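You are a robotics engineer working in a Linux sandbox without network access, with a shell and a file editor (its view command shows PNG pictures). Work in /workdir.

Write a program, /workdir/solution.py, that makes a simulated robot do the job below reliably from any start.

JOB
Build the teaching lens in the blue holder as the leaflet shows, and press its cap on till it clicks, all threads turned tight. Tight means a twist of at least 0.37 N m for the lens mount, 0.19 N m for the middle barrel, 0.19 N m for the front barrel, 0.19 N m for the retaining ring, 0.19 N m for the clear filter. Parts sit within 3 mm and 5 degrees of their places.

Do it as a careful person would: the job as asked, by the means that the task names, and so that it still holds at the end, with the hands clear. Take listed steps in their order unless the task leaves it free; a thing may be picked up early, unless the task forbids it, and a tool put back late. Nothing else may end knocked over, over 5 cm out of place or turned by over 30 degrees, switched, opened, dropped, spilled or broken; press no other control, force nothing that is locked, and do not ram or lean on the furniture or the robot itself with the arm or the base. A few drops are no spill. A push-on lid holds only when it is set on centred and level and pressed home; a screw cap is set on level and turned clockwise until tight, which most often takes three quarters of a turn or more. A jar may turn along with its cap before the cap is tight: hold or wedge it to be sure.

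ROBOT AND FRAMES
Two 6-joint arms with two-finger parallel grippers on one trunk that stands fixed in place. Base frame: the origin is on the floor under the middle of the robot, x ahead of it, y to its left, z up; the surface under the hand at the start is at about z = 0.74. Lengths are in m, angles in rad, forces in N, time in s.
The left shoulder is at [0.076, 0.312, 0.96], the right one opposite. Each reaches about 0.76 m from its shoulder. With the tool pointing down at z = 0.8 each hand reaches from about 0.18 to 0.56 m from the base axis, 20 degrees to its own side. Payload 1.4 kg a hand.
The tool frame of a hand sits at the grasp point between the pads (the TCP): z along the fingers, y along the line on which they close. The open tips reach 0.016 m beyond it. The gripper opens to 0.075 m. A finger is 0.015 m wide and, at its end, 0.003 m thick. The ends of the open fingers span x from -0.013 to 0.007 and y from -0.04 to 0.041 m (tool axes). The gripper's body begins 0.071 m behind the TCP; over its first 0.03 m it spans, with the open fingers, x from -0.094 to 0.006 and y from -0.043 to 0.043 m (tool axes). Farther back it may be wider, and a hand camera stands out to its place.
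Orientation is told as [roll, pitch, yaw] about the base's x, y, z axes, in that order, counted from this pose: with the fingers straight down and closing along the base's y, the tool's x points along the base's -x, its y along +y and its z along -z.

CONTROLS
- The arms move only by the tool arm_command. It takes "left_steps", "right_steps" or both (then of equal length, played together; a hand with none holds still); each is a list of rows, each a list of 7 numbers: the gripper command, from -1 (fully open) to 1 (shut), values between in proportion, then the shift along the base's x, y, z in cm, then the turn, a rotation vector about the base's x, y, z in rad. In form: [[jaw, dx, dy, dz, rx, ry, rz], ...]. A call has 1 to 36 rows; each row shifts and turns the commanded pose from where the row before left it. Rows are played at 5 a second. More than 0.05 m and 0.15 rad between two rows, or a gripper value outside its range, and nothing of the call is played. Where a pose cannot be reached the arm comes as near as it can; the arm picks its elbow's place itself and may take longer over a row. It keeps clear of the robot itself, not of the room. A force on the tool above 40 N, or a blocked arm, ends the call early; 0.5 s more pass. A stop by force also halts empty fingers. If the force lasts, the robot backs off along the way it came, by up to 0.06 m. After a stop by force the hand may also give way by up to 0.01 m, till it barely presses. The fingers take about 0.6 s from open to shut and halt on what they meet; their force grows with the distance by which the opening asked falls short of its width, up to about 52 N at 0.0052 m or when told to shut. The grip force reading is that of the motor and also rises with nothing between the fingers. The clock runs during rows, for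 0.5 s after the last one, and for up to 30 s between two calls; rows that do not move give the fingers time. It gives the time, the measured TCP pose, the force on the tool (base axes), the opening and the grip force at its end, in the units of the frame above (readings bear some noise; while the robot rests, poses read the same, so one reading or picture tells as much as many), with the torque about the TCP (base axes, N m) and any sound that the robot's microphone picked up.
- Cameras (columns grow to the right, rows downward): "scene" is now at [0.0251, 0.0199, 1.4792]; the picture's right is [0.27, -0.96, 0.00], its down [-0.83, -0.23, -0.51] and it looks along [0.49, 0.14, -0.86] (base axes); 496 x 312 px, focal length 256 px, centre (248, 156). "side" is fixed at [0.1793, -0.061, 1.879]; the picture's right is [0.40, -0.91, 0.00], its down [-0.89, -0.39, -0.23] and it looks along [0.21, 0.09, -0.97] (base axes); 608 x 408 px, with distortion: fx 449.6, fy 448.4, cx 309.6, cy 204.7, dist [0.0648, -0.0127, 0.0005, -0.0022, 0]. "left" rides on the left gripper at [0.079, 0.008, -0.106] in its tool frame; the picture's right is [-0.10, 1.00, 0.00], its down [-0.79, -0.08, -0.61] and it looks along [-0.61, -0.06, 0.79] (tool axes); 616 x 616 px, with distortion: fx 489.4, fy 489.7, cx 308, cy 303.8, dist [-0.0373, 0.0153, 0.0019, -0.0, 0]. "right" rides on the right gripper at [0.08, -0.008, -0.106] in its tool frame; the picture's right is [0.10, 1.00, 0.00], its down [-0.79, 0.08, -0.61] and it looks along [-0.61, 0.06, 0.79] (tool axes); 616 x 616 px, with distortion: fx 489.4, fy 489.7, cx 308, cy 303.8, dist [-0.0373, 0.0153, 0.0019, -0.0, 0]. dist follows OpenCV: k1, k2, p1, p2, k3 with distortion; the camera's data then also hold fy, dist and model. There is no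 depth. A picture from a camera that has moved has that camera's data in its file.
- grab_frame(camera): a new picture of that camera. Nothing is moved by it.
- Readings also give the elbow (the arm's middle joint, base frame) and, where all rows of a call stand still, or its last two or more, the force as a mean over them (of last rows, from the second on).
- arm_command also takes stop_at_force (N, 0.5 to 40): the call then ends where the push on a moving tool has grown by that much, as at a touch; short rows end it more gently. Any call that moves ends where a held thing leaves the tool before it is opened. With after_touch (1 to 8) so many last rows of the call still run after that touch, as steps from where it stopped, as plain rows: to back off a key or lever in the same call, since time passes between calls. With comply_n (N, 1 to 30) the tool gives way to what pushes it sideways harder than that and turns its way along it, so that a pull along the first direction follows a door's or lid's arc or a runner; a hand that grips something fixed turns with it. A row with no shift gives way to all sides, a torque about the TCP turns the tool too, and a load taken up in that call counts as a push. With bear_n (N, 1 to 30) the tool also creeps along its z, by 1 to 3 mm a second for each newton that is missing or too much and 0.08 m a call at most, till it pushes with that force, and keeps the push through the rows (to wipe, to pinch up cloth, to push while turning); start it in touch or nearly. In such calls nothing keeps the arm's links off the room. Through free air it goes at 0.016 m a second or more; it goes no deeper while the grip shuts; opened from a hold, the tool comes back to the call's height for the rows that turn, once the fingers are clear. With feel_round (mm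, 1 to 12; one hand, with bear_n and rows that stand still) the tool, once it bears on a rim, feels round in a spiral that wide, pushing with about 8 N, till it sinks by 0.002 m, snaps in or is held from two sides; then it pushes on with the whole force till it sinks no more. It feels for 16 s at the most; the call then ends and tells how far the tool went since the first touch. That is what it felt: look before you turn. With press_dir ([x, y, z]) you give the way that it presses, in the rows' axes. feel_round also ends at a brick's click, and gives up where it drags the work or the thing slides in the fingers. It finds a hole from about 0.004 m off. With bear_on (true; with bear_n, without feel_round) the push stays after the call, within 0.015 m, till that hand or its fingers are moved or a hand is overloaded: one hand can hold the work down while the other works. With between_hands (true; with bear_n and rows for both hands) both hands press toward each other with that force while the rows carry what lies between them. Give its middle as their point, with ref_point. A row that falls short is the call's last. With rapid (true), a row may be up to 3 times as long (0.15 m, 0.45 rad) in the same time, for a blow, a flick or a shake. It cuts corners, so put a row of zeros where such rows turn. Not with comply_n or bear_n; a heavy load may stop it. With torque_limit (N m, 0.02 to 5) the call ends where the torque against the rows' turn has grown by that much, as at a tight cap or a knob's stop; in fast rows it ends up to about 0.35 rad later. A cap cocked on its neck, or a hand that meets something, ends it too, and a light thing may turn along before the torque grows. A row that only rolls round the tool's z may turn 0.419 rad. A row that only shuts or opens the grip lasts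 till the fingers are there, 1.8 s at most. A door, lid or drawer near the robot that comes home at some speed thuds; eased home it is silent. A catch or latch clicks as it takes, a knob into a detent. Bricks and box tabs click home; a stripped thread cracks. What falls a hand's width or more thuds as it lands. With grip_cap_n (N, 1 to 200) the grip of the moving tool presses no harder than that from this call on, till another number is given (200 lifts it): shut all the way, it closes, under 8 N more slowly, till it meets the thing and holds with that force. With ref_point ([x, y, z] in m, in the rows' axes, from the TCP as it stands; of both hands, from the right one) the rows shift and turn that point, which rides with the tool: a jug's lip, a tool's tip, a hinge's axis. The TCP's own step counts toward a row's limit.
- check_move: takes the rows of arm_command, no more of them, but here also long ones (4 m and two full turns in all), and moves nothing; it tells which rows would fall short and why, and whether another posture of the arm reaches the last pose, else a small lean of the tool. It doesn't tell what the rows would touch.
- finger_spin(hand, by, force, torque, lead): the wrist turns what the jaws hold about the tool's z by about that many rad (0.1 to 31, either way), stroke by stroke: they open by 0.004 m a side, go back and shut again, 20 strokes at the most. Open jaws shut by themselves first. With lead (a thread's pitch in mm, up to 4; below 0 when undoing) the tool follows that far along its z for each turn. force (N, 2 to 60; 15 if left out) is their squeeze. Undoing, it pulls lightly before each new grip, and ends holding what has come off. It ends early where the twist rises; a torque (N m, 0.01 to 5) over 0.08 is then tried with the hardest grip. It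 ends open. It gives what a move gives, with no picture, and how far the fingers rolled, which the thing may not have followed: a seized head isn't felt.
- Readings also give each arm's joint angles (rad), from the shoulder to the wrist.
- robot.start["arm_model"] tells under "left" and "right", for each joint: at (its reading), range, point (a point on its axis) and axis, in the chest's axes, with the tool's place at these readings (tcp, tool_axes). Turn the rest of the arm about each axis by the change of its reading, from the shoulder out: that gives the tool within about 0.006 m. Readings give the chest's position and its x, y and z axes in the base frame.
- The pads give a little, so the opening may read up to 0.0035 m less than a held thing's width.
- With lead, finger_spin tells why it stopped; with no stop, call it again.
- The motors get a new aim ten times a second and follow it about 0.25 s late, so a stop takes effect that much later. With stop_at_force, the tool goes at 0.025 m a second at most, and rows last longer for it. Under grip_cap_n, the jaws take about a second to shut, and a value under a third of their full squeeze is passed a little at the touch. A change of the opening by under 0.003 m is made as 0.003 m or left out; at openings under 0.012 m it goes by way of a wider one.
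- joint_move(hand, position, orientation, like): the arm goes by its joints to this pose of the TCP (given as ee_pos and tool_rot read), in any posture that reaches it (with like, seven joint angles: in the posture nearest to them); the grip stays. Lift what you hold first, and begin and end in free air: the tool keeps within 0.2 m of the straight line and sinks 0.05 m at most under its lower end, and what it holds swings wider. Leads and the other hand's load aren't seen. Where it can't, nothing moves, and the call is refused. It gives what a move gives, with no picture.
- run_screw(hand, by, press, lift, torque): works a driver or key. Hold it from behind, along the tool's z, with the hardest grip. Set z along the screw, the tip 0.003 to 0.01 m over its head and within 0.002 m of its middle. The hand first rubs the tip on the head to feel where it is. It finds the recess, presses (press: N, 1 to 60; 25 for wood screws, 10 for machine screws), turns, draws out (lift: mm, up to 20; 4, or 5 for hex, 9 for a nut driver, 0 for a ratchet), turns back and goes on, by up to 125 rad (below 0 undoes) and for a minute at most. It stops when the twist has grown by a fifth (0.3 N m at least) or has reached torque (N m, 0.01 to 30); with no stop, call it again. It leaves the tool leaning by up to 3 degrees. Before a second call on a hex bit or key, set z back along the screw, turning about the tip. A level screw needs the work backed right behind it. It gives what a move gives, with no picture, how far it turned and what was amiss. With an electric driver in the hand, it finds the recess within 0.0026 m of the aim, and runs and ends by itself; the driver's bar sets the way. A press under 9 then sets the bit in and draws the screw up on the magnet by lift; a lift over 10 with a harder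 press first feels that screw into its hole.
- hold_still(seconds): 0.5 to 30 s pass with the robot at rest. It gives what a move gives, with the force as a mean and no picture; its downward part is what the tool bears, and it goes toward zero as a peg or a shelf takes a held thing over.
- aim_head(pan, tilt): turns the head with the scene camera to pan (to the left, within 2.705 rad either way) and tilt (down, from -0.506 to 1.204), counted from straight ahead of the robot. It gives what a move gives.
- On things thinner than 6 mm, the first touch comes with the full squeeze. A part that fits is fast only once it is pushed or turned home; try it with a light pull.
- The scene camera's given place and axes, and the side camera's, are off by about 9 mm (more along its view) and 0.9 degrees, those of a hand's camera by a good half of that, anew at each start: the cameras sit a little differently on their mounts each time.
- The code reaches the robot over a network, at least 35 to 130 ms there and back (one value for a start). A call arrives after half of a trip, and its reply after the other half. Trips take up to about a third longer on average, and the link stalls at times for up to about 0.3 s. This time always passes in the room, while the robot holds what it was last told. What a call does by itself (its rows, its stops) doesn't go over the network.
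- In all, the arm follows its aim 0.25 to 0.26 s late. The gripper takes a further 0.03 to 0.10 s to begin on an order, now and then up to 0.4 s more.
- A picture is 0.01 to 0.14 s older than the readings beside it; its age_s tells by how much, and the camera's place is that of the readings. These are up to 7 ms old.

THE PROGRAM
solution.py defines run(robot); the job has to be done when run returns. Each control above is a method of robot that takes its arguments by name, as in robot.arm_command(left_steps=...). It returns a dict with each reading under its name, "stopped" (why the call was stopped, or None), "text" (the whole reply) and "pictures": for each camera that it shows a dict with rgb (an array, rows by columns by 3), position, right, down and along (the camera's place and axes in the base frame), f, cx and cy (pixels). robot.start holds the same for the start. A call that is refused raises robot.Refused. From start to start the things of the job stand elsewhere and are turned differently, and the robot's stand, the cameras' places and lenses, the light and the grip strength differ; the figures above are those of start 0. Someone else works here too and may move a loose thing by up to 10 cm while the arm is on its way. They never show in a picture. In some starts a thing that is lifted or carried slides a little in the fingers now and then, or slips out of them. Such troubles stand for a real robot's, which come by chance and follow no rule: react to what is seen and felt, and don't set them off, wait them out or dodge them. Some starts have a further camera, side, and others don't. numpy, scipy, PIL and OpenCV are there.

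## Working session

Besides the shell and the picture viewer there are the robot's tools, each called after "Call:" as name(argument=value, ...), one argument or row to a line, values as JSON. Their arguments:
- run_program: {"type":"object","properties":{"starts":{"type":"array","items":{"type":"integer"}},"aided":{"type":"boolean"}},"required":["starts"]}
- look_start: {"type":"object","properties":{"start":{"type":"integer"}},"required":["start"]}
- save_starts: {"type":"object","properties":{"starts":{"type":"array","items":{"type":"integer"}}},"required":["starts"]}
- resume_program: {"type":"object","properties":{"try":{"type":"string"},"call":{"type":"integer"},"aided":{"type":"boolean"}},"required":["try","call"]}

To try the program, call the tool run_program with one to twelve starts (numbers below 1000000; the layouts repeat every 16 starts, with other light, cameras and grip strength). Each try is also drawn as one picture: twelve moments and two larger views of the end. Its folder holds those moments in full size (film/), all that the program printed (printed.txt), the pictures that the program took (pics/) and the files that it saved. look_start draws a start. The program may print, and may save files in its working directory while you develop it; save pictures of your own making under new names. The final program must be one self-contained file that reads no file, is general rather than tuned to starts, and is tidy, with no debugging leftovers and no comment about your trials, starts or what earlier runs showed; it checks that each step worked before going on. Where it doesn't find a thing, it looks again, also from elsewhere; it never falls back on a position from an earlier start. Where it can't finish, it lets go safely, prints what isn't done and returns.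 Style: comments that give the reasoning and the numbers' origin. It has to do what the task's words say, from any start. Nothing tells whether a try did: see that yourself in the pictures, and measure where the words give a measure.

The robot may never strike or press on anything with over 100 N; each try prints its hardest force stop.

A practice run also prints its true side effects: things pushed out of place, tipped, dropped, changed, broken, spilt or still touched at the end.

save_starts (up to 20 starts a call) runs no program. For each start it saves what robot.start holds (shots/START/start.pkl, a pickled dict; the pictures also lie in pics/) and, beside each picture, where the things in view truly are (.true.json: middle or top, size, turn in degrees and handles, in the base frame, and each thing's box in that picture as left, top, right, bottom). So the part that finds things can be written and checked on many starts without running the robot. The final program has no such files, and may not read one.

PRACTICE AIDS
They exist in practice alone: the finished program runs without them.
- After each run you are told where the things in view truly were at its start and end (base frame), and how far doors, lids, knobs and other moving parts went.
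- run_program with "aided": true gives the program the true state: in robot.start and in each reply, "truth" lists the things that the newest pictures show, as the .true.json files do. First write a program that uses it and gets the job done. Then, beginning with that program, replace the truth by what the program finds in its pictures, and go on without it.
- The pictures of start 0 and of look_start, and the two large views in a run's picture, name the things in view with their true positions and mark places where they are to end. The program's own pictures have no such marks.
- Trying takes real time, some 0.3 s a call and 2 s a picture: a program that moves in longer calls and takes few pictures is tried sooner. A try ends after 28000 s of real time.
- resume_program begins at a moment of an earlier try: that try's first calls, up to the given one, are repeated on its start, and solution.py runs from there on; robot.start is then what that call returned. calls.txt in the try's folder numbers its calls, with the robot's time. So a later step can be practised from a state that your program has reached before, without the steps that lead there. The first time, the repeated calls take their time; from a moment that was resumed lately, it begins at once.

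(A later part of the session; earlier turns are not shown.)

View /workdir/v/a.png

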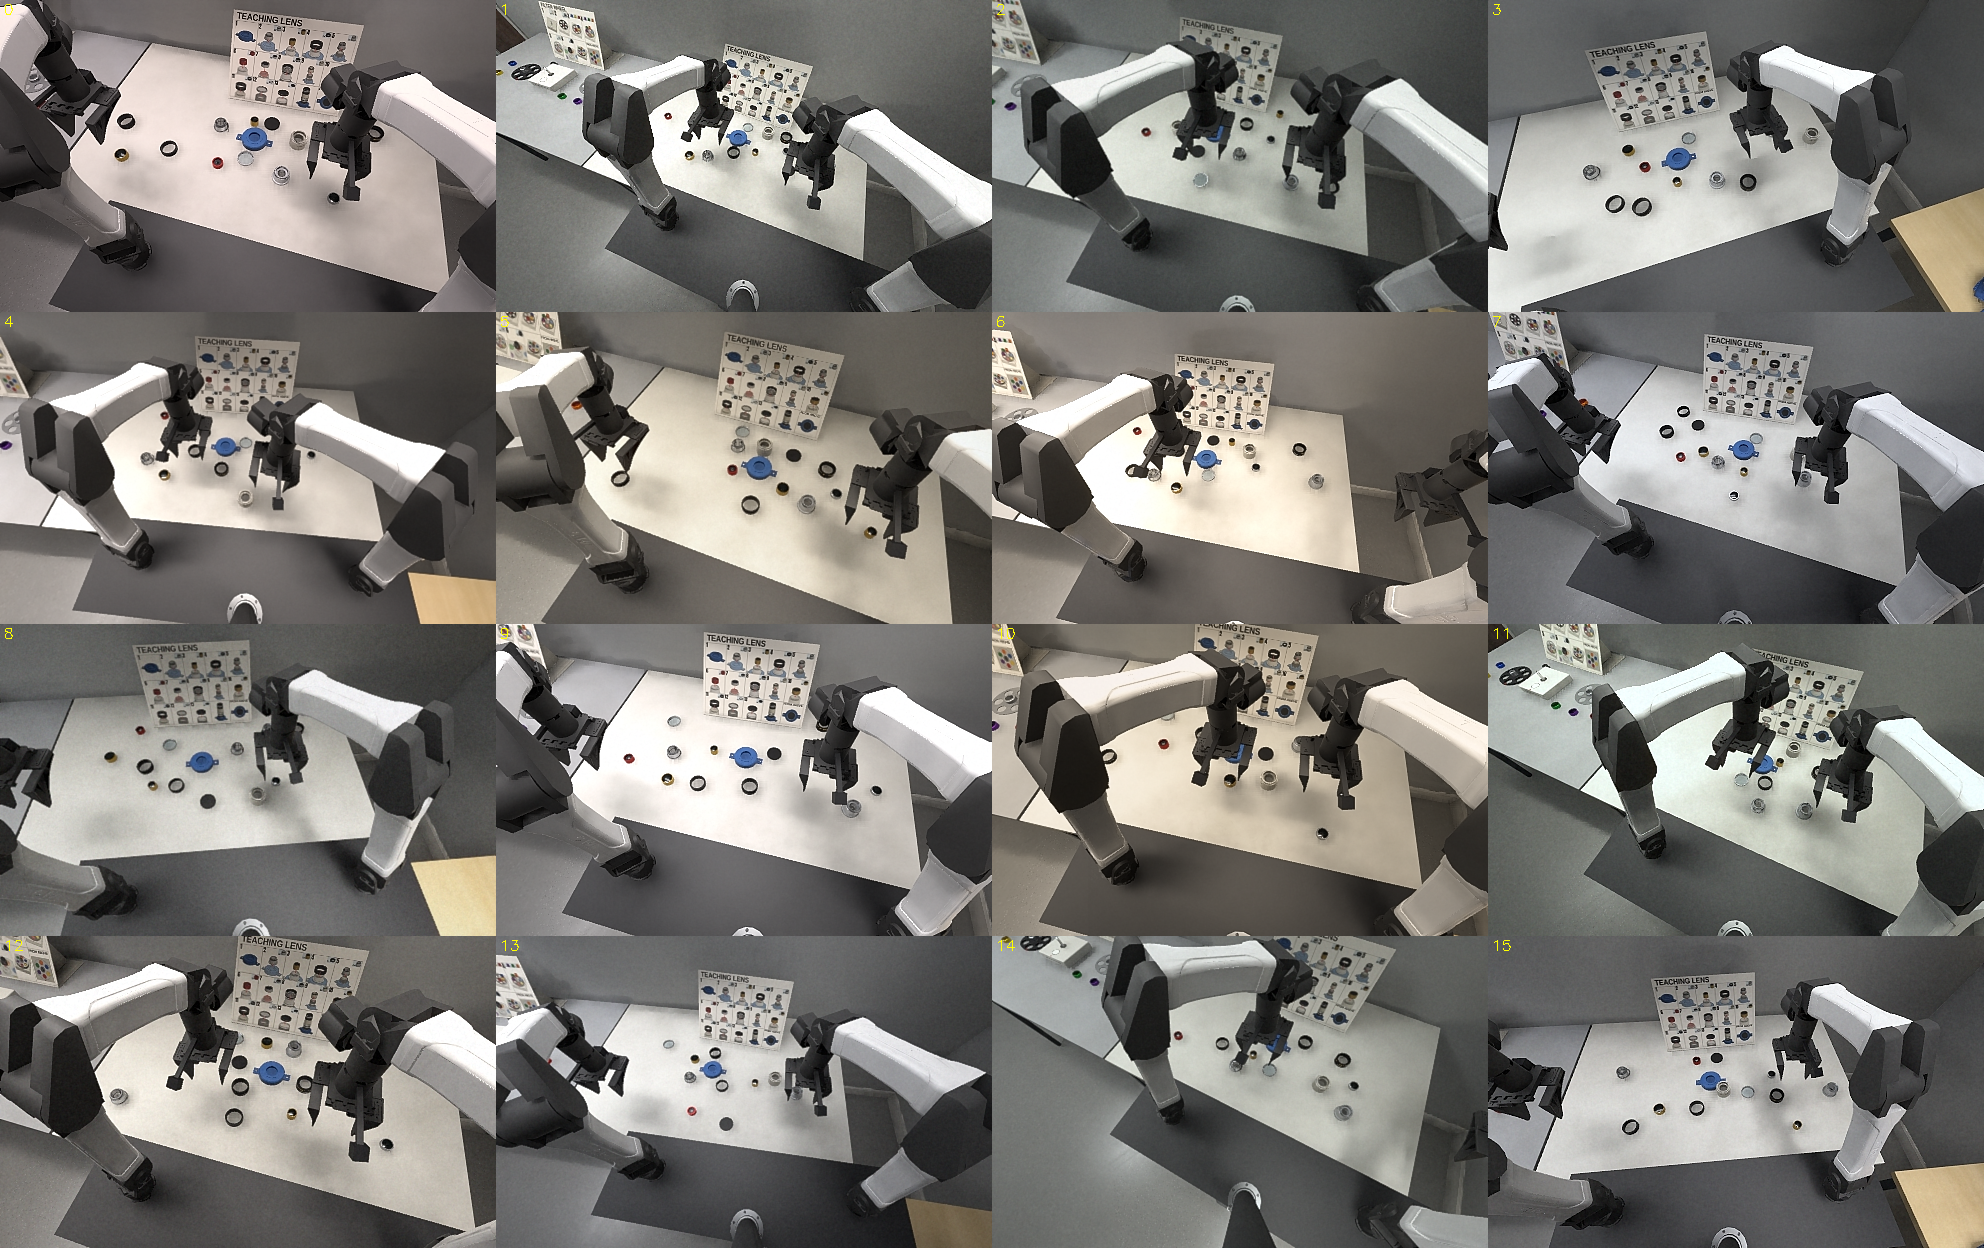

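```bash
cd /workdir; ls; ls src dev; wc -l src/* dev/*.py; cat build.sh show.sh; cat src/a_geometry.py
```

```text
__pycache__
build.sh
dev
pics
runs
shots
show.sh
solution.py
src
start0
v
dev:
M1.pkl
ba.pkl
devtools.py
e2.py
e3.py
e4.py
e5.py
e6.py
e7.py
fing.py
kin.py
lib.py
models0.py
models1.py
mont.py
obs_004_start14.pkl
obs_007_start11.pkl
obs_007_start12.pkl
obs_007_start5.pkl
pics.py
refine.py
t1.py
t10.py
t11.py
t12.py
t13.py
t14.py
t15.py
t16.py
t17.py
t18.py
t2.py
t20.py
t21.py
t3.py
t4.py
t5.py
t6.py
t7.py
t8.py
t9.py
vis0.py
x0.py
x1.py
x2.py
x3.py
x4.py
x5.py
x6.py

src:
a_geometry.py
b_kit.py
c_vision.py
d_rig.py
e_hand.py
f_plan.py
g_job.py
   147 src/a_geometry.py
    83 src/b_kit.py
   260 src/c_vision.py
   129 src/d_rig.py
   108 src/e_hand.py
    65 src/f_plan.py
   306 src/g_job.py
    88 dev/devtools.py
    25 dev/e2.py
    17 dev/e3.py
    19 dev/e4.py
    25 dev/e5.py
    10 dev/e6.py
     9 dev/e7.py
    40 dev/fing.py
    82 dev/kin.py
  1185 dev/lib.py
    15 dev/models0.py
    15 dev/models1.py
     8 dev/mont.py
    17 dev/pics.py
    23 dev/refine.py
    27 dev/t1.py
    36 dev/t10.py
    41 dev/t11.py
    19 dev/t12.py
    19 dev/t13.py
    20 dev/t14.py
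    11 dev/t15.py
    17 dev/t16.py
    11 dev/t17.py
    11 dev/t18.py
    25 dev/t2.py
    15 dev/t20.py
     8 dev/t21.py
    16 dev/t3.py
    18 dev/t4.py
    15 dev/t5.py
     9 dev/t6.py
    44 dev/t7.py
    52 dev/t8.py
    46 dev/t9.py
   105 dev/vis0.py
   114 dev/x0.py
    18 dev/x1.py
    20 dev/x2.py
     9 dev/x3.py
    48 dev/x4.py
    72 dev/x5.py
     8 dev/x6.py
  3530 total
#!/bin/bash
# usage: build.sh [experiment file]
cd /workdir
cat src/[a-z]_*.py > dev/lib.py; cat dev/devtools.py >> dev/lib.py
cat dev/lib.py "$@" > solution.py
python3 -m py_compile solution.py
#!/bin/bash
# show.sh [run]
d=${1:-$(ls /workdir/runs | tail -1)}
sed 's/ picture left//; s/ picture right/r/' /workdir/runs/$d/say.txt | grep -v "^  seen [a-gi-z]" | awk '/^(#|==|[A-Za-z])/{printf "\n%s",$0;next}{printf " |%s",$0}' | sed 's/  */ /g' | sed 's/ T \[[^]]* \(-\?[0-9.]*\)\]/ Tz \1/; s/t=[0-9]* //; s/{.stops so far.: [0-9]*}//; s/ rows / /' | cut -c1-${W:-330}
import math

import cv2
import numpy as np
from scipy.optimize import linear_sum_assignment
from scipy.spatial.transform import Rotation

MM = 1e-3
TABLE = 0.74
UP = np.array([0.0, 0.0, 1.0])
SIDES = {"left": 1, "right": -1}

# ----------------------------------------------------------------------------------------------
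# Geometry and kinematics
# ----------------------------------------------------------------------------------------------

DOWN = np.diag([-1.0, 1.0, -1.0])  # the tool's axes at roll = pitch = yaw = 0


def norm(v):
    return float(np.linalg.norm(v))


def skew(v):
    return np.array([[0, -v[2], v[1]], [v[2], 0, -v[0]], [-v[1], v[0], 0]], float)


def rot(v):
    """Rotation matrix of a rotation vector."""
    return cv2.Rodrigues(np.array(v, float))[0]


def rotvec(R):
    return Rotation.from_matrix(R).as_rotvec()


def turn(angle):
    return rot(UP * angle)


def heading(yaw):
    return np.array([math.cos(yaw), math.sin(yaw), 0.0])


def aim(yaw, tilt):
    """Tool axes with level jaws and the fingers leaning by tilt from the vertical toward yaw."""
    return turn(yaw) @ rot([0, -tilt, 0]) @ DOWN


def yaw_of(R):
    return math.atan2(-R[0, 1], R[1, 1])


def between(a, b):
    """Rotation vector that takes the unit vector a to b."""
    w = np.cross(a, b)
    return w * math.atan2(norm(w), a @ b) / max(norm(w), 1e-12)


def frame_of(axis):
    """Some right-handed frame whose z is the given axis."""
    x = np.cross([0, 1.0, 0] if abs(axis[1]) < 0.9 else [1.0, 0, 0], axis)
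    x /= norm(x)
    return np.column_stack([x, np.cross(axis, x), axis])


# The figures of robot.start["arm_model"], brought to the posture with the upper arm upright and
# the tool straight down. The two arms are mirror images, 0.3 m to either side.
HOME_ANGLES = np.array([0, 0, math.pi / 2, math.pi / 2, math.pi / 2, 0])
HOME_POINTS = np.array([[0.06, 0, 0.96], [0.08, 0, 0.96], [0.08, 0, 1.224],
                        [0.325, 0, 1.284], [0.325, 0, 1.21], [0.325, 0, 1.1747]])
HOME_TCP = np.array([0.281, 0, 1.0437])
JOINT_RANGE = np.array([[-2.583, 3.019], [-1.536, 2.059], [0.035, 3.054],
                        [-1.536, 1.536], [0.035, 3.107], [-2.059, 2.059]])
# Rough link masses (joint that carries it, kg, place); only the pattern of the sag matters.
LINK_MASSES = [(1, 1.0, (0.08, 0, 1.1)), (2, 0.9, (0.2, 0, 1.27)),
               (3, 0.4, (0.34, 0, 1.24)), (5, 0.9, (0.325, 0, 1.14))]


def shoulder(side):
    return HOME_POINTS[0] + [0, 0.3 * SIDES[side], 0]


def bearing(side, p):
    """Direction in which the place p lies, seen from that arm's first joint."""
    s = shoulder(side)
    return math.atan2(p[1] - s[1], p[0] - s[0])


class Chain:
    """Forward kinematics: the tool's pose p, R and the joints' points, axes and gravity loads."""

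    def __init__(self, side, q):
        s = SIDES[side]
        self.shift = np.array([0, 0.3 * s, 0])
        axes = np.array([[0, 0, -s], [0, 1, 0], [0, 1, 0], [0, 1, 0], [s, 0, 0], [0, 0, s]], float)
        R, t = np.eye(3), np.zeros(3)
        self.points, self.axes, self.links = np.zeros((6, 3)), np.zeros((6, 3)), []
        for i in range(6):
            point = HOME_POINTS[i] + self.shift
            self.points[i], self.axes[i] = R @ point + t, R @ axes[i]
            step = rot(axes[i] * (q[i] - HOME_ANGLES[i]))
            R, t = R @ step, t + R @ (point - step @ point)
            self.links.append((R, t))
        self.p, self.R = R @ (HOME_TCP + self.shift) + t, R @ DOWN

    def jacobian(self, point):
        return np.vstack([np.cross(self.axes, point - self.points).T, self.axes.T])

    def loads(self):
        torque = np.zeros(6)
        for link, mass, place in LINK_MASSES:
            R, t = self.links[link]
            arm, axes = R @ (place + self.shift) + t - self.points, self.axes
            lever = axes[:, 1] * arm[:, 0] - axes[:, 0] * arm[:, 1]
            torque[:link + 1] += 9.81 * mass * lever[:link + 1]
        return torque


def inverse(side, p, R):
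    """Joint angles (elbow up) for a tool pose, or None. The last two axes meet in the wrist point,
    and the three middle joints are parallel, so this has a closed form."""
    s = SIDES[side]
    wrist = p + R @ np.array([-0.044, 0, -0.1663]) - shoulder(side)
    azimuth = math.atan2(wrist[1], wrist[0])
    M = turn(-azimuth) @ R @ DOWN
    pitch = math.atan2(M[0, 2], M[2, 2])
    x = math.hypot(wrist[0], wrist[1]) - 0.02 + 0.074 * math.sin(pitch)
    z = wrist[2] + 0.074 * math.cos(pitch)
    upper, fore = 0.264, math.hypot(0.245, 0.06)
    cosine = (x * x + z * z - upper ** 2 - fore ** 2) / (2 * upper * fore)
    if abs(cosine) > 1:
        return None
    bend = math.acos(cosine)
    lift = math.atan2(x, z) - math.atan2(fore * math.sin(bend), upper + fore * cosine)
    elbow = bend - math.atan2(0.245, 0.06) + math.pi / 2
    return np.array([-s * azimuth, lift, elbow, pitch - lift - elbow + math.pi,
                     math.pi / 2 - s * math.asin(np.clip(M[1, 2], -1, 1)),
                     s * math.atan2(M[1, 0], M[1, 1])])


def in_range(q, elbow=0.5):
    """The elbow is straight at 0.24 rad; near that, small tool steps need large joint steps."""
    return (q is not None and q[2] > elbow and np.all(q > JOINT_RANGE[:, 0] + 0.04)
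            and np.all(q < JOINT_RANGE[:, 1] - 0.04))
```

```bash
cd /workdir; cat src/b_kit.py src/c_vision.py
```

```text
# ----------------------------------------------------------------------------------------------
# The kit
# ----------------------------------------------------------------------------------------------

class Shape:
    """A turned part, in mm above its foot. rings: solid rings (inner r, outer r, z0, z1), which
    hide what lies behind them. edges: what shows as a line in a picture, circles (r, z) and the
    outlines of cylinders (r, z0, z1)."""

    def __init__(self, rings, edges, warp=np.eye(3)):
        self.rings, self.edges, self.warp = np.array(rings, float), list(edges), warp
        self.radius, self.height = self.rings[:, 1].max() * MM, self.rings[:, 3].max() * MM

    def carrying(self, other, z):
        """This shape with another one standing on its axis at the height z."""
        z /= MM
        raised = [(e[0], *(h + z for h in e[1:])) for e in other.edges]
        return Shape(np.vstack([self.rings, other.rings + [0, 0, z, z]]), self.edges + raised)

    def squashed(self, direction, scale):
        """This shape made narrower along a direction (in the frame in which it is looked for)."""
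        return Shape(self.rings, self.edges, np.eye(3) - (1 - scale) * np.outer(direction, direction))


class Part:
    def __init__(self, name, shape, fit, seat, entry, wall, tip, torque=0.0, soft=False):
        self.name, self.shape, self.fit, self.torque, self.soft = name, shape, fit, torque, soft
        self.seat, self.entry, self.wall, self.tip = seat * MM, entry * MM, wall * MM, tip * MM


HOLDER = Part("holder", Shape(
    [(-1, 43.8, 0, 13.9), (20.4, 43.8, 13.9, 19.1), (20.4, 40.9, 19.1, 22), (20.4, 28.2, 22, 24)],
    [(43.8, -1.4), (43.8, 19.1), (40.9, 22), (28.25, 23.9), (20.45, 23.9), (19.6, 13.9),
     (28.25, 22), (43.8, 3.5, 18)]), None, 0, 0, 0, 0)

KIT = [
    Part("lens mount", Shape(
        [(13, 20, 0, 6), (13, 27, 6, 10), (15.2, 23, 10, 27), (15.2, 20.3, 27, 34), (13, 16, 10, 20)],
        [(15.2, 32.9), (19.35, 33.9), (22.95, 26.9), (22.95, 10), (26.95, 10), (26.95, 6), (13, 20),
         (22.95, 11, 26), (20.45, 28, 32)]), "thread", 18, 24, 23, 13, 0.37),
    Part("small lens cell", Shape(
        [(12.8, 14.8, 0, 24), (-1, 13, 0, 21)],
        [(14.8, 23.5), (12.8, 24), (14.8, 0.3), (14.8, 1.3, 23)]), "loose", 38, 52, 14.8, 15),
    Part("aperture ring", Shape(
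        [(23.3, 28, 0, 17.5)],
        [(27.85, 17.4), (23.25, 17.4), (28, 0.3), (23.25, 1), (27.85, 1.3, 16.4)]),
        "loose", 28, 45, 28, 4),
    Part("middle barrel", Shape(
        [(20.8, 28, 0, 8.5), (20.8, 24.3, 8.5, 12.5), (12.9, 24.3, 12.5, 29.8), (18.2, 24.3, 29.8, 33.4),
         (18.2, 22.2, 33.4, 40)],
        [(18.15, 39.3), (21.35, 40.3), (24.3, 33.4), (24.3, 8.6), (28, 8.6), (28.1, 1.1), (12.9, 29.8),
         (12.9, 12.5), (24.2, 9.6, 32.4), (22.2, 34.4, 38.3)]), "thread", 46, 52, 24.3, 17, 0.19),
    Part("iris unit", Shape(
        [(14.2, 17.9, 0, 18), (-1, 15, 0, 12)],
        [(17.9, 18), (14.15, 18.2), (17.8, 0.7), (17.8, 1.4, 17.2)]), "loose", 76, 86, 17.8, 11),
    Part("flat lens cell", Shape(
        [(15.3, 17.7, 3, 15), (-1, 15.5, 0, 12)],
        [(17.15, 15.2), (15.25, 15.2), (17.85, 3.1), (17.85, 3.3, 14.2)]), "loose", 91, 94, 17.8, 4.5),
    Part("focus ring", Shape(
        [(24.9, 28.3, 0, 24)],
        [(28.4, 24.1), (24.9, 24.1), (27.9, 0.1), (25.1, 0.6), (28.9, 6, 23)]), "loose", 55, 81, 28.9, 8, soft=True),
    Part("front barrel", Shape(
        [(23, 28.8, 0, 17), (15.9, 28.8, 17, 32), (21.3, 28.8, 32, 38), (21.3, 25.9, 38, 43.8)],
        [(21.3, 42.8), (24.95, 43.8), (28.85, 37.9), (28.85, 0.1), (15.9, 31.9), (15.9, 17), (25.95, 38.1),
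         (21.3, 31.9), (28.85, 1.1, 36)]), "thread", 80, 86, 28.8, 20, 0.19),
    Part("large lens cell", Shape(
        [(18.8, 20.8, 0, 20), (-1, 19, 0, 17)],
        [(20.8, 19.5), (18.85, 19.9), (20.8, 0.3), (20.8, 1.1, 19)]), "loose", 112, 124, 20.8, 12.5),
    Part("retaining ring", Shape(
        [(26.5, 28.8, 0, 22), (18.9, 26.5, 9, 17)],
        [(28.75, 21.9), (26.5, 21.9), (28.75, 0), (18.85, 16.9), (19.35, 9), (28.85, 15.9), (28.85, 14.1),
         (28.75, 1, 21)]), "thread", 118, 125, 28.8, 6, 0.19),
    Part("clear filter", Shape(
        [(24.9, 27.7, 2.5, 10), (23.1, 26, 0, 3.9)],
        [(27.6, 10.4), (24.85, 9.9), (27.45, 2.2), (23.1, 3.9), (27.8, 3.5, 9.4)]),
        "thread", 137, 141, 27.8, 4.5, 0.19),
    Part("front cap", Shape(
        [(-1, 28.2, 3.5, 11.5), (-1, 24.5, 0, 3.5)],
        [(28, 11), (28.15, 3.1), (28.45, 4.1, 10)]), "snap", 144, 148, 28.4, 4.5),
]
THINGS = [HOLDER] + KIT


# ----------------------------------------------------------------------------------------------
# Finding a known shape in a picture
# ----------------------------------------------------------------------------------------------

class View:
    """One picture with its lens. Points are in the camera's frame (right, down, along)."""

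    def __init__(self, picture):
        self.rgb = picture["rgb"]
        self.rows, self.columns = self.rgb.shape[:2]
        self.f = np.array([picture["f"], picture.get("fy", picture["f"])], float)
        self.centre = np.array([picture["cx"], picture["cy"]], float)
        self.dist = np.array(picture.get("dist", np.zeros(5)), float)
        u, _, v = np.linalg.svd(np.column_stack([picture["right"], picture["down"], picture["along"]]))
        self.given = np.array(picture["position"], float), u @ v
        self.smooth = cv2.GaussianBlur(self.rgb.astype(np.float32), (0, 0), 0.6)
        self.blocked = np.zeros((self.rows, self.columns), np.uint8)
        # Edge direction as a doubled-angle vector of length 0..1, so that faint and strong edges of
        # either polarity count alike. The square root evens out the grain; 0.07 is its slope.
        root = cv2.GaussianBlur(np.sqrt(self.smooth + 4), (0, 0), 0.8)
        gx, gy = cv2.Sobel(root, cv2.CV_32F, 1, 0) / 8, cv2.Sobel(root, cv2.CV_32F, 0, 1) / 8
        xx, xy, yy = (gx * gx).mean(2), (gx * gy).mean(2), (gy * gy).mean(2)
        self.directions = np.dstack([xx - yy, 2 * xy]) / (xx + yy + 0.07 ** 2)[..., None]

    def project(self, X):
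        x, y = X[..., 0] / X[..., 2], X[..., 1] / X[..., 2]
        k1, k2, p1, p2, k3 = self.dist
        r = np.minimum(x * x + y * y, 2.0)
        gain = 1 + r * (k1 + r * (k2 + r * k3))
        return np.stack([x * gain + 2 * p1 * x * y + p2 * (r + 2 * x * x),
                         y * gain + 2 * p2 * x * y + p1 * (r + 2 * y * y)], -1) * self.f + self.centre

    def rays(self, pixels):
        K = np.array([[self.f[0], 0, self.centre[0]], [0, self.f[1], self.centre[1]], [0, 0, 1]])
        flat = cv2.undistortPoints(np.array(pixels, float).reshape(-1, 1, 2), K, self.dist).reshape(-1, 2)
        return np.column_stack([flat, np.ones(len(flat))])

    def trace(self, X, tangents):
        """Pixels and unit normals of edge points, and which of them the picture shows."""
        pixels = self.project(X)
        t = self.project(X + 1e-4 * tangents) - pixels
        normals = np.column_stack([t[:, 1], -t[:, 0]]) / (np.linalg.norm(t, axis=1)[:, None] + 1e-12)
        return pixels, normals, self.shows(pixels) & (X[:, 2] > 0.02)

    def shows(self, pixels):
        ok = np.all((pixels > 4) & (pixels < [self.columns - 5, self.rows - 5]), axis=1)
        column, row = pixels[ok].round().astype(int).T
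        ok[ok] = self.blocked[row, column] == 0
        return ok

    def block(self, X, grow):
        """Marks the convex hull of these points, and grow pixels around it, as hidden."""
        X = X[X[:, 2] > 0.01]
        if len(X) > 2:
            hull = cv2.convexHull(self.project(X).clip(-5000, 5000).round().astype(np.int32))
            cv2.fillConvexPoly(self.blocked, hull, 1)
            cv2.polylines(self.blocked, [hull], True, 1, 2 * grow + 1)

    def best_shift(self, pixels, normals, reach):
        """The shift, within reach pixels, at which the edge directions agree best, and its score."""
        field = cv2.copyMakeBorder(self.directions, reach, reach, reach, reach, cv2.BORDER_CONSTANT)
        size = 2 * reach + 1
        score = np.zeros((size, size), np.float32)
        for (column, row), (nx, ny) in zip(pixels.round().astype(int), normals):
            window = field[row:row + size, column:column + size]
            score += (nx * nx - ny * ny) * window[..., 0] + 2 * nx * ny * window[..., 1]
        row, column = np.unravel_index(score.argmax(), score.shape)
        return score[row, column] / len(pixels), np.array([column - reach, row - reach], float)

    def nearest_edges(self, pixels, normals, reach):
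        """For each point, the way along its normal to the nearest edge and that edge's clarity 0..1."""
        steps = np.arange(-reach - 1, reach + 1.01, 0.5)
        line = pixels[:, None] + normals[:, None] * steps[None, :, None]
        along = np.column_stack([-normals[:, 1], normals[:, 0]])[:, None]
        profile = sum(cv2.remap(self.smooth, (line + along * k).astype(np.float32), None, cv2.INTER_CUBIC,
                                borderMode=cv2.BORDER_REPLICATE) for k in (-1.2, 0, 1.2)) / 3
        slope = np.sqrt(((profile[:, 2:] - profile[:, :-2]) ** 2).mean(2))
        contrast = slope[:, 1:-1] ** 2 / (4 * (profile[:, 2:-2].mean(2).clip(0) + 4))
        peak = (slope[:, 1:-1] >= slope[:, :-2]) & (slope[:, 1:-1] > slope[:, 2:])
        clarity = peak * contrast / (contrast + 0.15 ** 2)
        steps = steps[2:-2]
        j = (clarity * np.exp(-0.5 * (steps / (0.6 * reach)) ** 2)).argmax(1)
        i = np.arange(len(j))
        a, b, c = slope[i, j], slope[i, j + 1], slope[i, j + 2]
        return steps[j] + 0.5 * np.clip(0.5 * (a - c) / np.minimum(a - 2 * b + c, -1e-6), -0.5, 0.5), clarity[i, j]

    def pixels_per_metre(self, X, normals):
        """How far an edge moves along its normal as its point X moves."""
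        g = normals * self.f / X[:, 2:]
        return np.column_stack([g, -(g * X[:, :2]).sum(1) / X[:, 2]])


def hidden_by(rings, X, eye):
    """Which points X a shape's rings hide from the eye (all in the shape's frame). The rings are
    shrunk by half a millimetre, or they would hide their own chamfered edges."""
    d = eye - X
    dz = np.where(abs(d[:, 2]) < 1e-9, 1e-9, d[:, 2])
    a, b, c = (d[:, :2] ** 2).sum(1) + 1e-12, (d[:, :2] * X[:, :2]).sum(1), (X[:, :2] ** 2).sum(1)
    hidden = np.zeros(len(X), bool)
    for inner, outer, z0, z1 in (rings + [0.5, -0.5, 0.5, -0.5]) * MM:
        ta, tb = (z0 - X[:, 2]) / dz, (z1 - X[:, 2]) / dz
        t0, t1 = np.maximum(np.minimum(ta, tb), 0), np.minimum(np.maximum(ta, tb), 1)
        near, first, last = ((a * t + 2 * b) * t + c for t in (np.clip(-b / a, t0, t1), t0, t1))
        hidden |= (t1 > t0) & (near < outer ** 2) & (np.maximum(first, last) > max(inner, 0) ** 2)
    return hidden


def edge_points(shape, view, foot, axis, gap=3.0):
    """Points about gap pixels apart on the edges that face the camera, with pixels and normals, the
    edges' numbers, and the share of such points that is in the picture and not blocked."""
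    F = shape.warp @ frame_of(axis)
    eye = -np.linalg.solve(F, foot)
    density = view.f[0] / norm(foot + axis * shape.height / 2) / gap
    azimuth, distance = math.atan2(eye[1], eye[0]), math.hypot(eye[0], eye[1])
    rows = []
    for number, edge in enumerate(shape.edges):
        r, z = edge[0] * MM, edge[1] * MM
        if len(edge) == 2:
            n = max(12, int(2 * math.pi * r * density))
            t = azimuth + (np.arange(n) + 0.5) * 2 * math.pi / n
            rows.append(np.column_stack([r * np.cos(t), r * np.sin(t), np.full(n, z),
                                         -np.sin(t), np.cos(t), np.zeros(n), np.full(n, number)]))
        elif distance > 1.3 * r:
            length = edge[2] * MM - z
            n = max(1, int(length * density * distance / norm(eye)))
            for t in azimuth + np.array([-1, 1]) * math.acos(r / distance):
                rows.append([[r * math.cos(t), r * math.sin(t), z + length * (k + 0.5) / n, 0, 0, 1, number]
                             for k in range(n)])
    rows = np.vstack(rows)
    rows = rows[~hidden_by(shape.rings, rows[:, :3], eye)]
    X = rows[:, :3] @ F.T + foot
    pixels, normals, ok = view.trace(X, rows[:, 3:6] @ F.T)
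    return X[ok], pixels[ok], normals[ok], rows[ok, 6].astype(int), ok.mean() if len(ok) else 0.0


class Fit:
    """A shape's pose in the camera's frame. information: the inverse covariance of the foot's place
    and of the axis's lean (about the x and y of frame_of). score: 0..1, how much edge was found."""

    def __init__(self, foot, axis, information, score):
        self.foot, self.axis, self.information, self.score = foot, axis, information, score


def refine(shape, view, foot, axis, lean=0.03):
    """Draws a pose that is a few pixels off onto the edges (robust Gauss-Newton)."""
    first_foot, first_axis = foot, axis
    prior = np.array([1 / 0.01 ** 2] * 3 + [1 / lean ** 2] * 2)
    for reach in (5, 4, 3, 3, 2, 2, 2):
        X, pixels, normals, _, _ = edge_points(shape, view, foot, axis)
        if len(X) < 15:
            return None
        way, clarity = view.nearest_edges(pixels, normals, reach)
        g, F = view.pixels_per_metre(X, normals), frame_of(axis)[:, :2]
        J = np.column_stack([g, np.cross(X - foot, g) @ F])
        back, step = np.r_[first_foot - foot, F.T @ np.cross(axis, first_axis)], np.zeros(5)
        for _ in range(4):
            weight = 0.5 * clarity / (1 + ((way - J @ step) / (0.3 * reach)) ** 2) ** 2
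            information = (J.T * weight) @ J
            step = np.linalg.solve(information + np.diag(prior), J.T @ (weight * way) + prior * back)
        foot, axis = foot + step[:3], rot(F @ step[3:]) @ axis
    return Fit(foot, axis, information, float(np.mean(clarity * np.exp(-0.5 * ((way - J @ step) / 0.7) ** 2))))


def find(shape, view, foot, axis, reach, depth, lean=0.03):
    """Looks for a shape within reach pixels and a share depth of its distance from a guessed pose."""
    guesses, middle = [], foot + axis * shape.height / 2
    # One step in distance moves the outline by about a pixel and a half.
    count = int(min(4, depth * shape.radius * view.f[0] / norm(middle) / 1.5 + 0.5))
    for scale in 1 + depth * np.arange(-count, count + 1) / max(count, 1):
        X, pixels, normals, _, _ = edge_points(shape, view, middle * scale - middle + foot, axis, 5)
        if len(X) >= 10:
            score, shift = view.best_shift(pixels, normals, reach)
            ray = view.rays(view.project(middle) + shift)[0]
            swing = rot(between(middle / norm(middle), ray / norm(ray)))
            guesses.append((score, swing @ (middle * scale - middle + foot), swing @ axis))
    guesses.sort(key=lambda guess: -guess[0])
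    fits = [refine(shape, view, foot, axis, lean) for _, foot, axis in guesses[:3]]
    return max(filter(None, fits), key=lambda fit: fit.score, default=None)


def hull_points(shape, foot, axis):
    t = np.linspace(0, 2 * math.pi, 24, endpoint=False)
    circles = [np.column_stack([r * np.cos(t), r * np.sin(t), np.full(24, z)])
               for _, r, z0, z1 in shape.rings * MM for z in (z0, z1)]
    return np.vstack(circles) @ frame_of(axis).T + foot


# The hand cameras' nominal mounts in the tool frame, and a finger's outline (mm; y from its pad) as
# those cameras show it.
MOUNT = {side: (np.array([0.0796, 0.0078 * s, -0.1063]), Rotation.from_matrix(
    np.array([[-0.0976 * s, 0.9952, 0], [-0.7868, -0.077 * s, -0.6124], [-0.6095, -0.06 * s, 0.7906]]).T
).as_matrix()) for side, s in SIDES.items()}
FINGER = np.array([[7.55, 19.97, -47.0], [6.73, 6.86, -13.48], [6.03, 2.42, 14.89],
                   [4.76, 0, 15.16], [-7.93, 0, 14.57], [-34.57, 0, -24.0]]) * MM
FINGER_EDGES = [(0, 1, 14), (1, 2, 8), (2, 3, 2), (3, 4, 5), (4, 5, 22)]  # corners, points on the edge
FINGER_HULLS = [np.array(hull) * MM for hull in (
    [(6, 2.5, 15), (5, 0, 15.2), (-8, 0, 14.6), (-8, 2.5, 14.6), (6.7, 7, -13.5), (6.7, 0, -13.5), (-27.5, 0, -13.5)],
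    [(6.7, 7, -13.5), (6.7, 0, -13.5), (-27.5, 0, -13.5), (8, 26, -60), (8, 0, -60), (-60, 0, -60)])]
WIDE_OPEN = 0.075
MOUNT_SPREAD = np.array([0.005] * 3 + [0.006] * 3)  # m, rad: "a good half" of 9 mm and 0.9 degrees


def mount_with(side, error):
    place, axes = MOUNT[side]
    return place + error[:3], rot(error[3:]) @ axes


def measure_mount(side, views):
    """The camera's true place on its gripper, from the outline of the open fingers. Returns the
    mount's error and its covariance."""
    points, tangents = [], []
    for mirror in ([1, 1, 1], [1, -1, 1]):
        for a, b, n in FINGER_EDGES:
            t = np.linspace(0.1, 0.9, n)[:, None]
            points.append((FINGER[a] * (1 - t) + FINGER[b] * t + [0, WIDE_OPEN / 2, 0]) * mirror)
            tangents.append(np.tile((FINGER[b] - FINGER[a]) / norm(FINGER[b] - FINGER[a]) * mirror, (n, 1)))
    points, tangents = np.vstack(points), np.vstack(tangents)

    def outline(view, error):
        place, axes = mount_with(side, error)
        X = (points - place) @ axes
        pixels, normals, ok = view.trace(X, tangents @ axes)
        g = view.pixels_per_metre(X, normals) @ axes.T
        return pixels[ok], normals[ok], -np.column_stack([g, np.cross(points - place, g)])[ok]

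    axes, guesses = MOUNT[side][1], []
    for view in views:
        view.blocked[:] = 0
        for depth in np.arange(-0.02, 0.021, 0.005):
            error = np.r_[axes[:, 2] * depth, 0, 0, 0]
            score, shift = view.best_shift(*outline(view, error)[:2], 60)
            error[:3] -= axes[:, :2] @ (shift / view.f) * 0.135  # the fingers' distance
            guesses.append((score, error))
    error = max(guesses, key=lambda guess: guess[0])[1]
    for reach in (8, 6, 4, 3, 2, 2, 2):
        found = []
        for view in views:
            pixels, normals, J = outline(view, error)
            found.append((J, *view.nearest_edges(pixels, normals, reach)))
        J, way, clarity = (np.concatenate(column) for column in zip(*found))
        step = np.zeros(6)
        for _ in range(4):
            weight = clarity / (1 + ((way - J @ step) / (0.4 * reach)) ** 2) ** 2 / len(views)
            information = (J.T * weight) @ J
            step = np.linalg.solve(information + np.diag(MOUNT_SPREAD ** -2),
                                   J.T @ (weight * way) - error / MOUNT_SPREAD ** 2)
        error = error + step
    # Neighbouring edge points share their errors, so only a fifth of the information is counted.
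    return error, np.linalg.inv(0.2 * information + np.diag(MOUNT_SPREAD ** -2))


def block_gripper(view, mount, opening):
    place, axes = mount
    for mirror in ([1, 1, 1], [1, -1, 1]):
        for hull in FINGER_HULLS:
            view.block(((hull + [0, opening / 2, 0]) * mirror - place) @ axes, 5)
    rail = np.array([[x, y, z] for y in (-0.08, 0.08) for x, z in ((0.008, -0.054), (0.008, -0.13))])
    view.block((rail - place) @ axes, 5)
```

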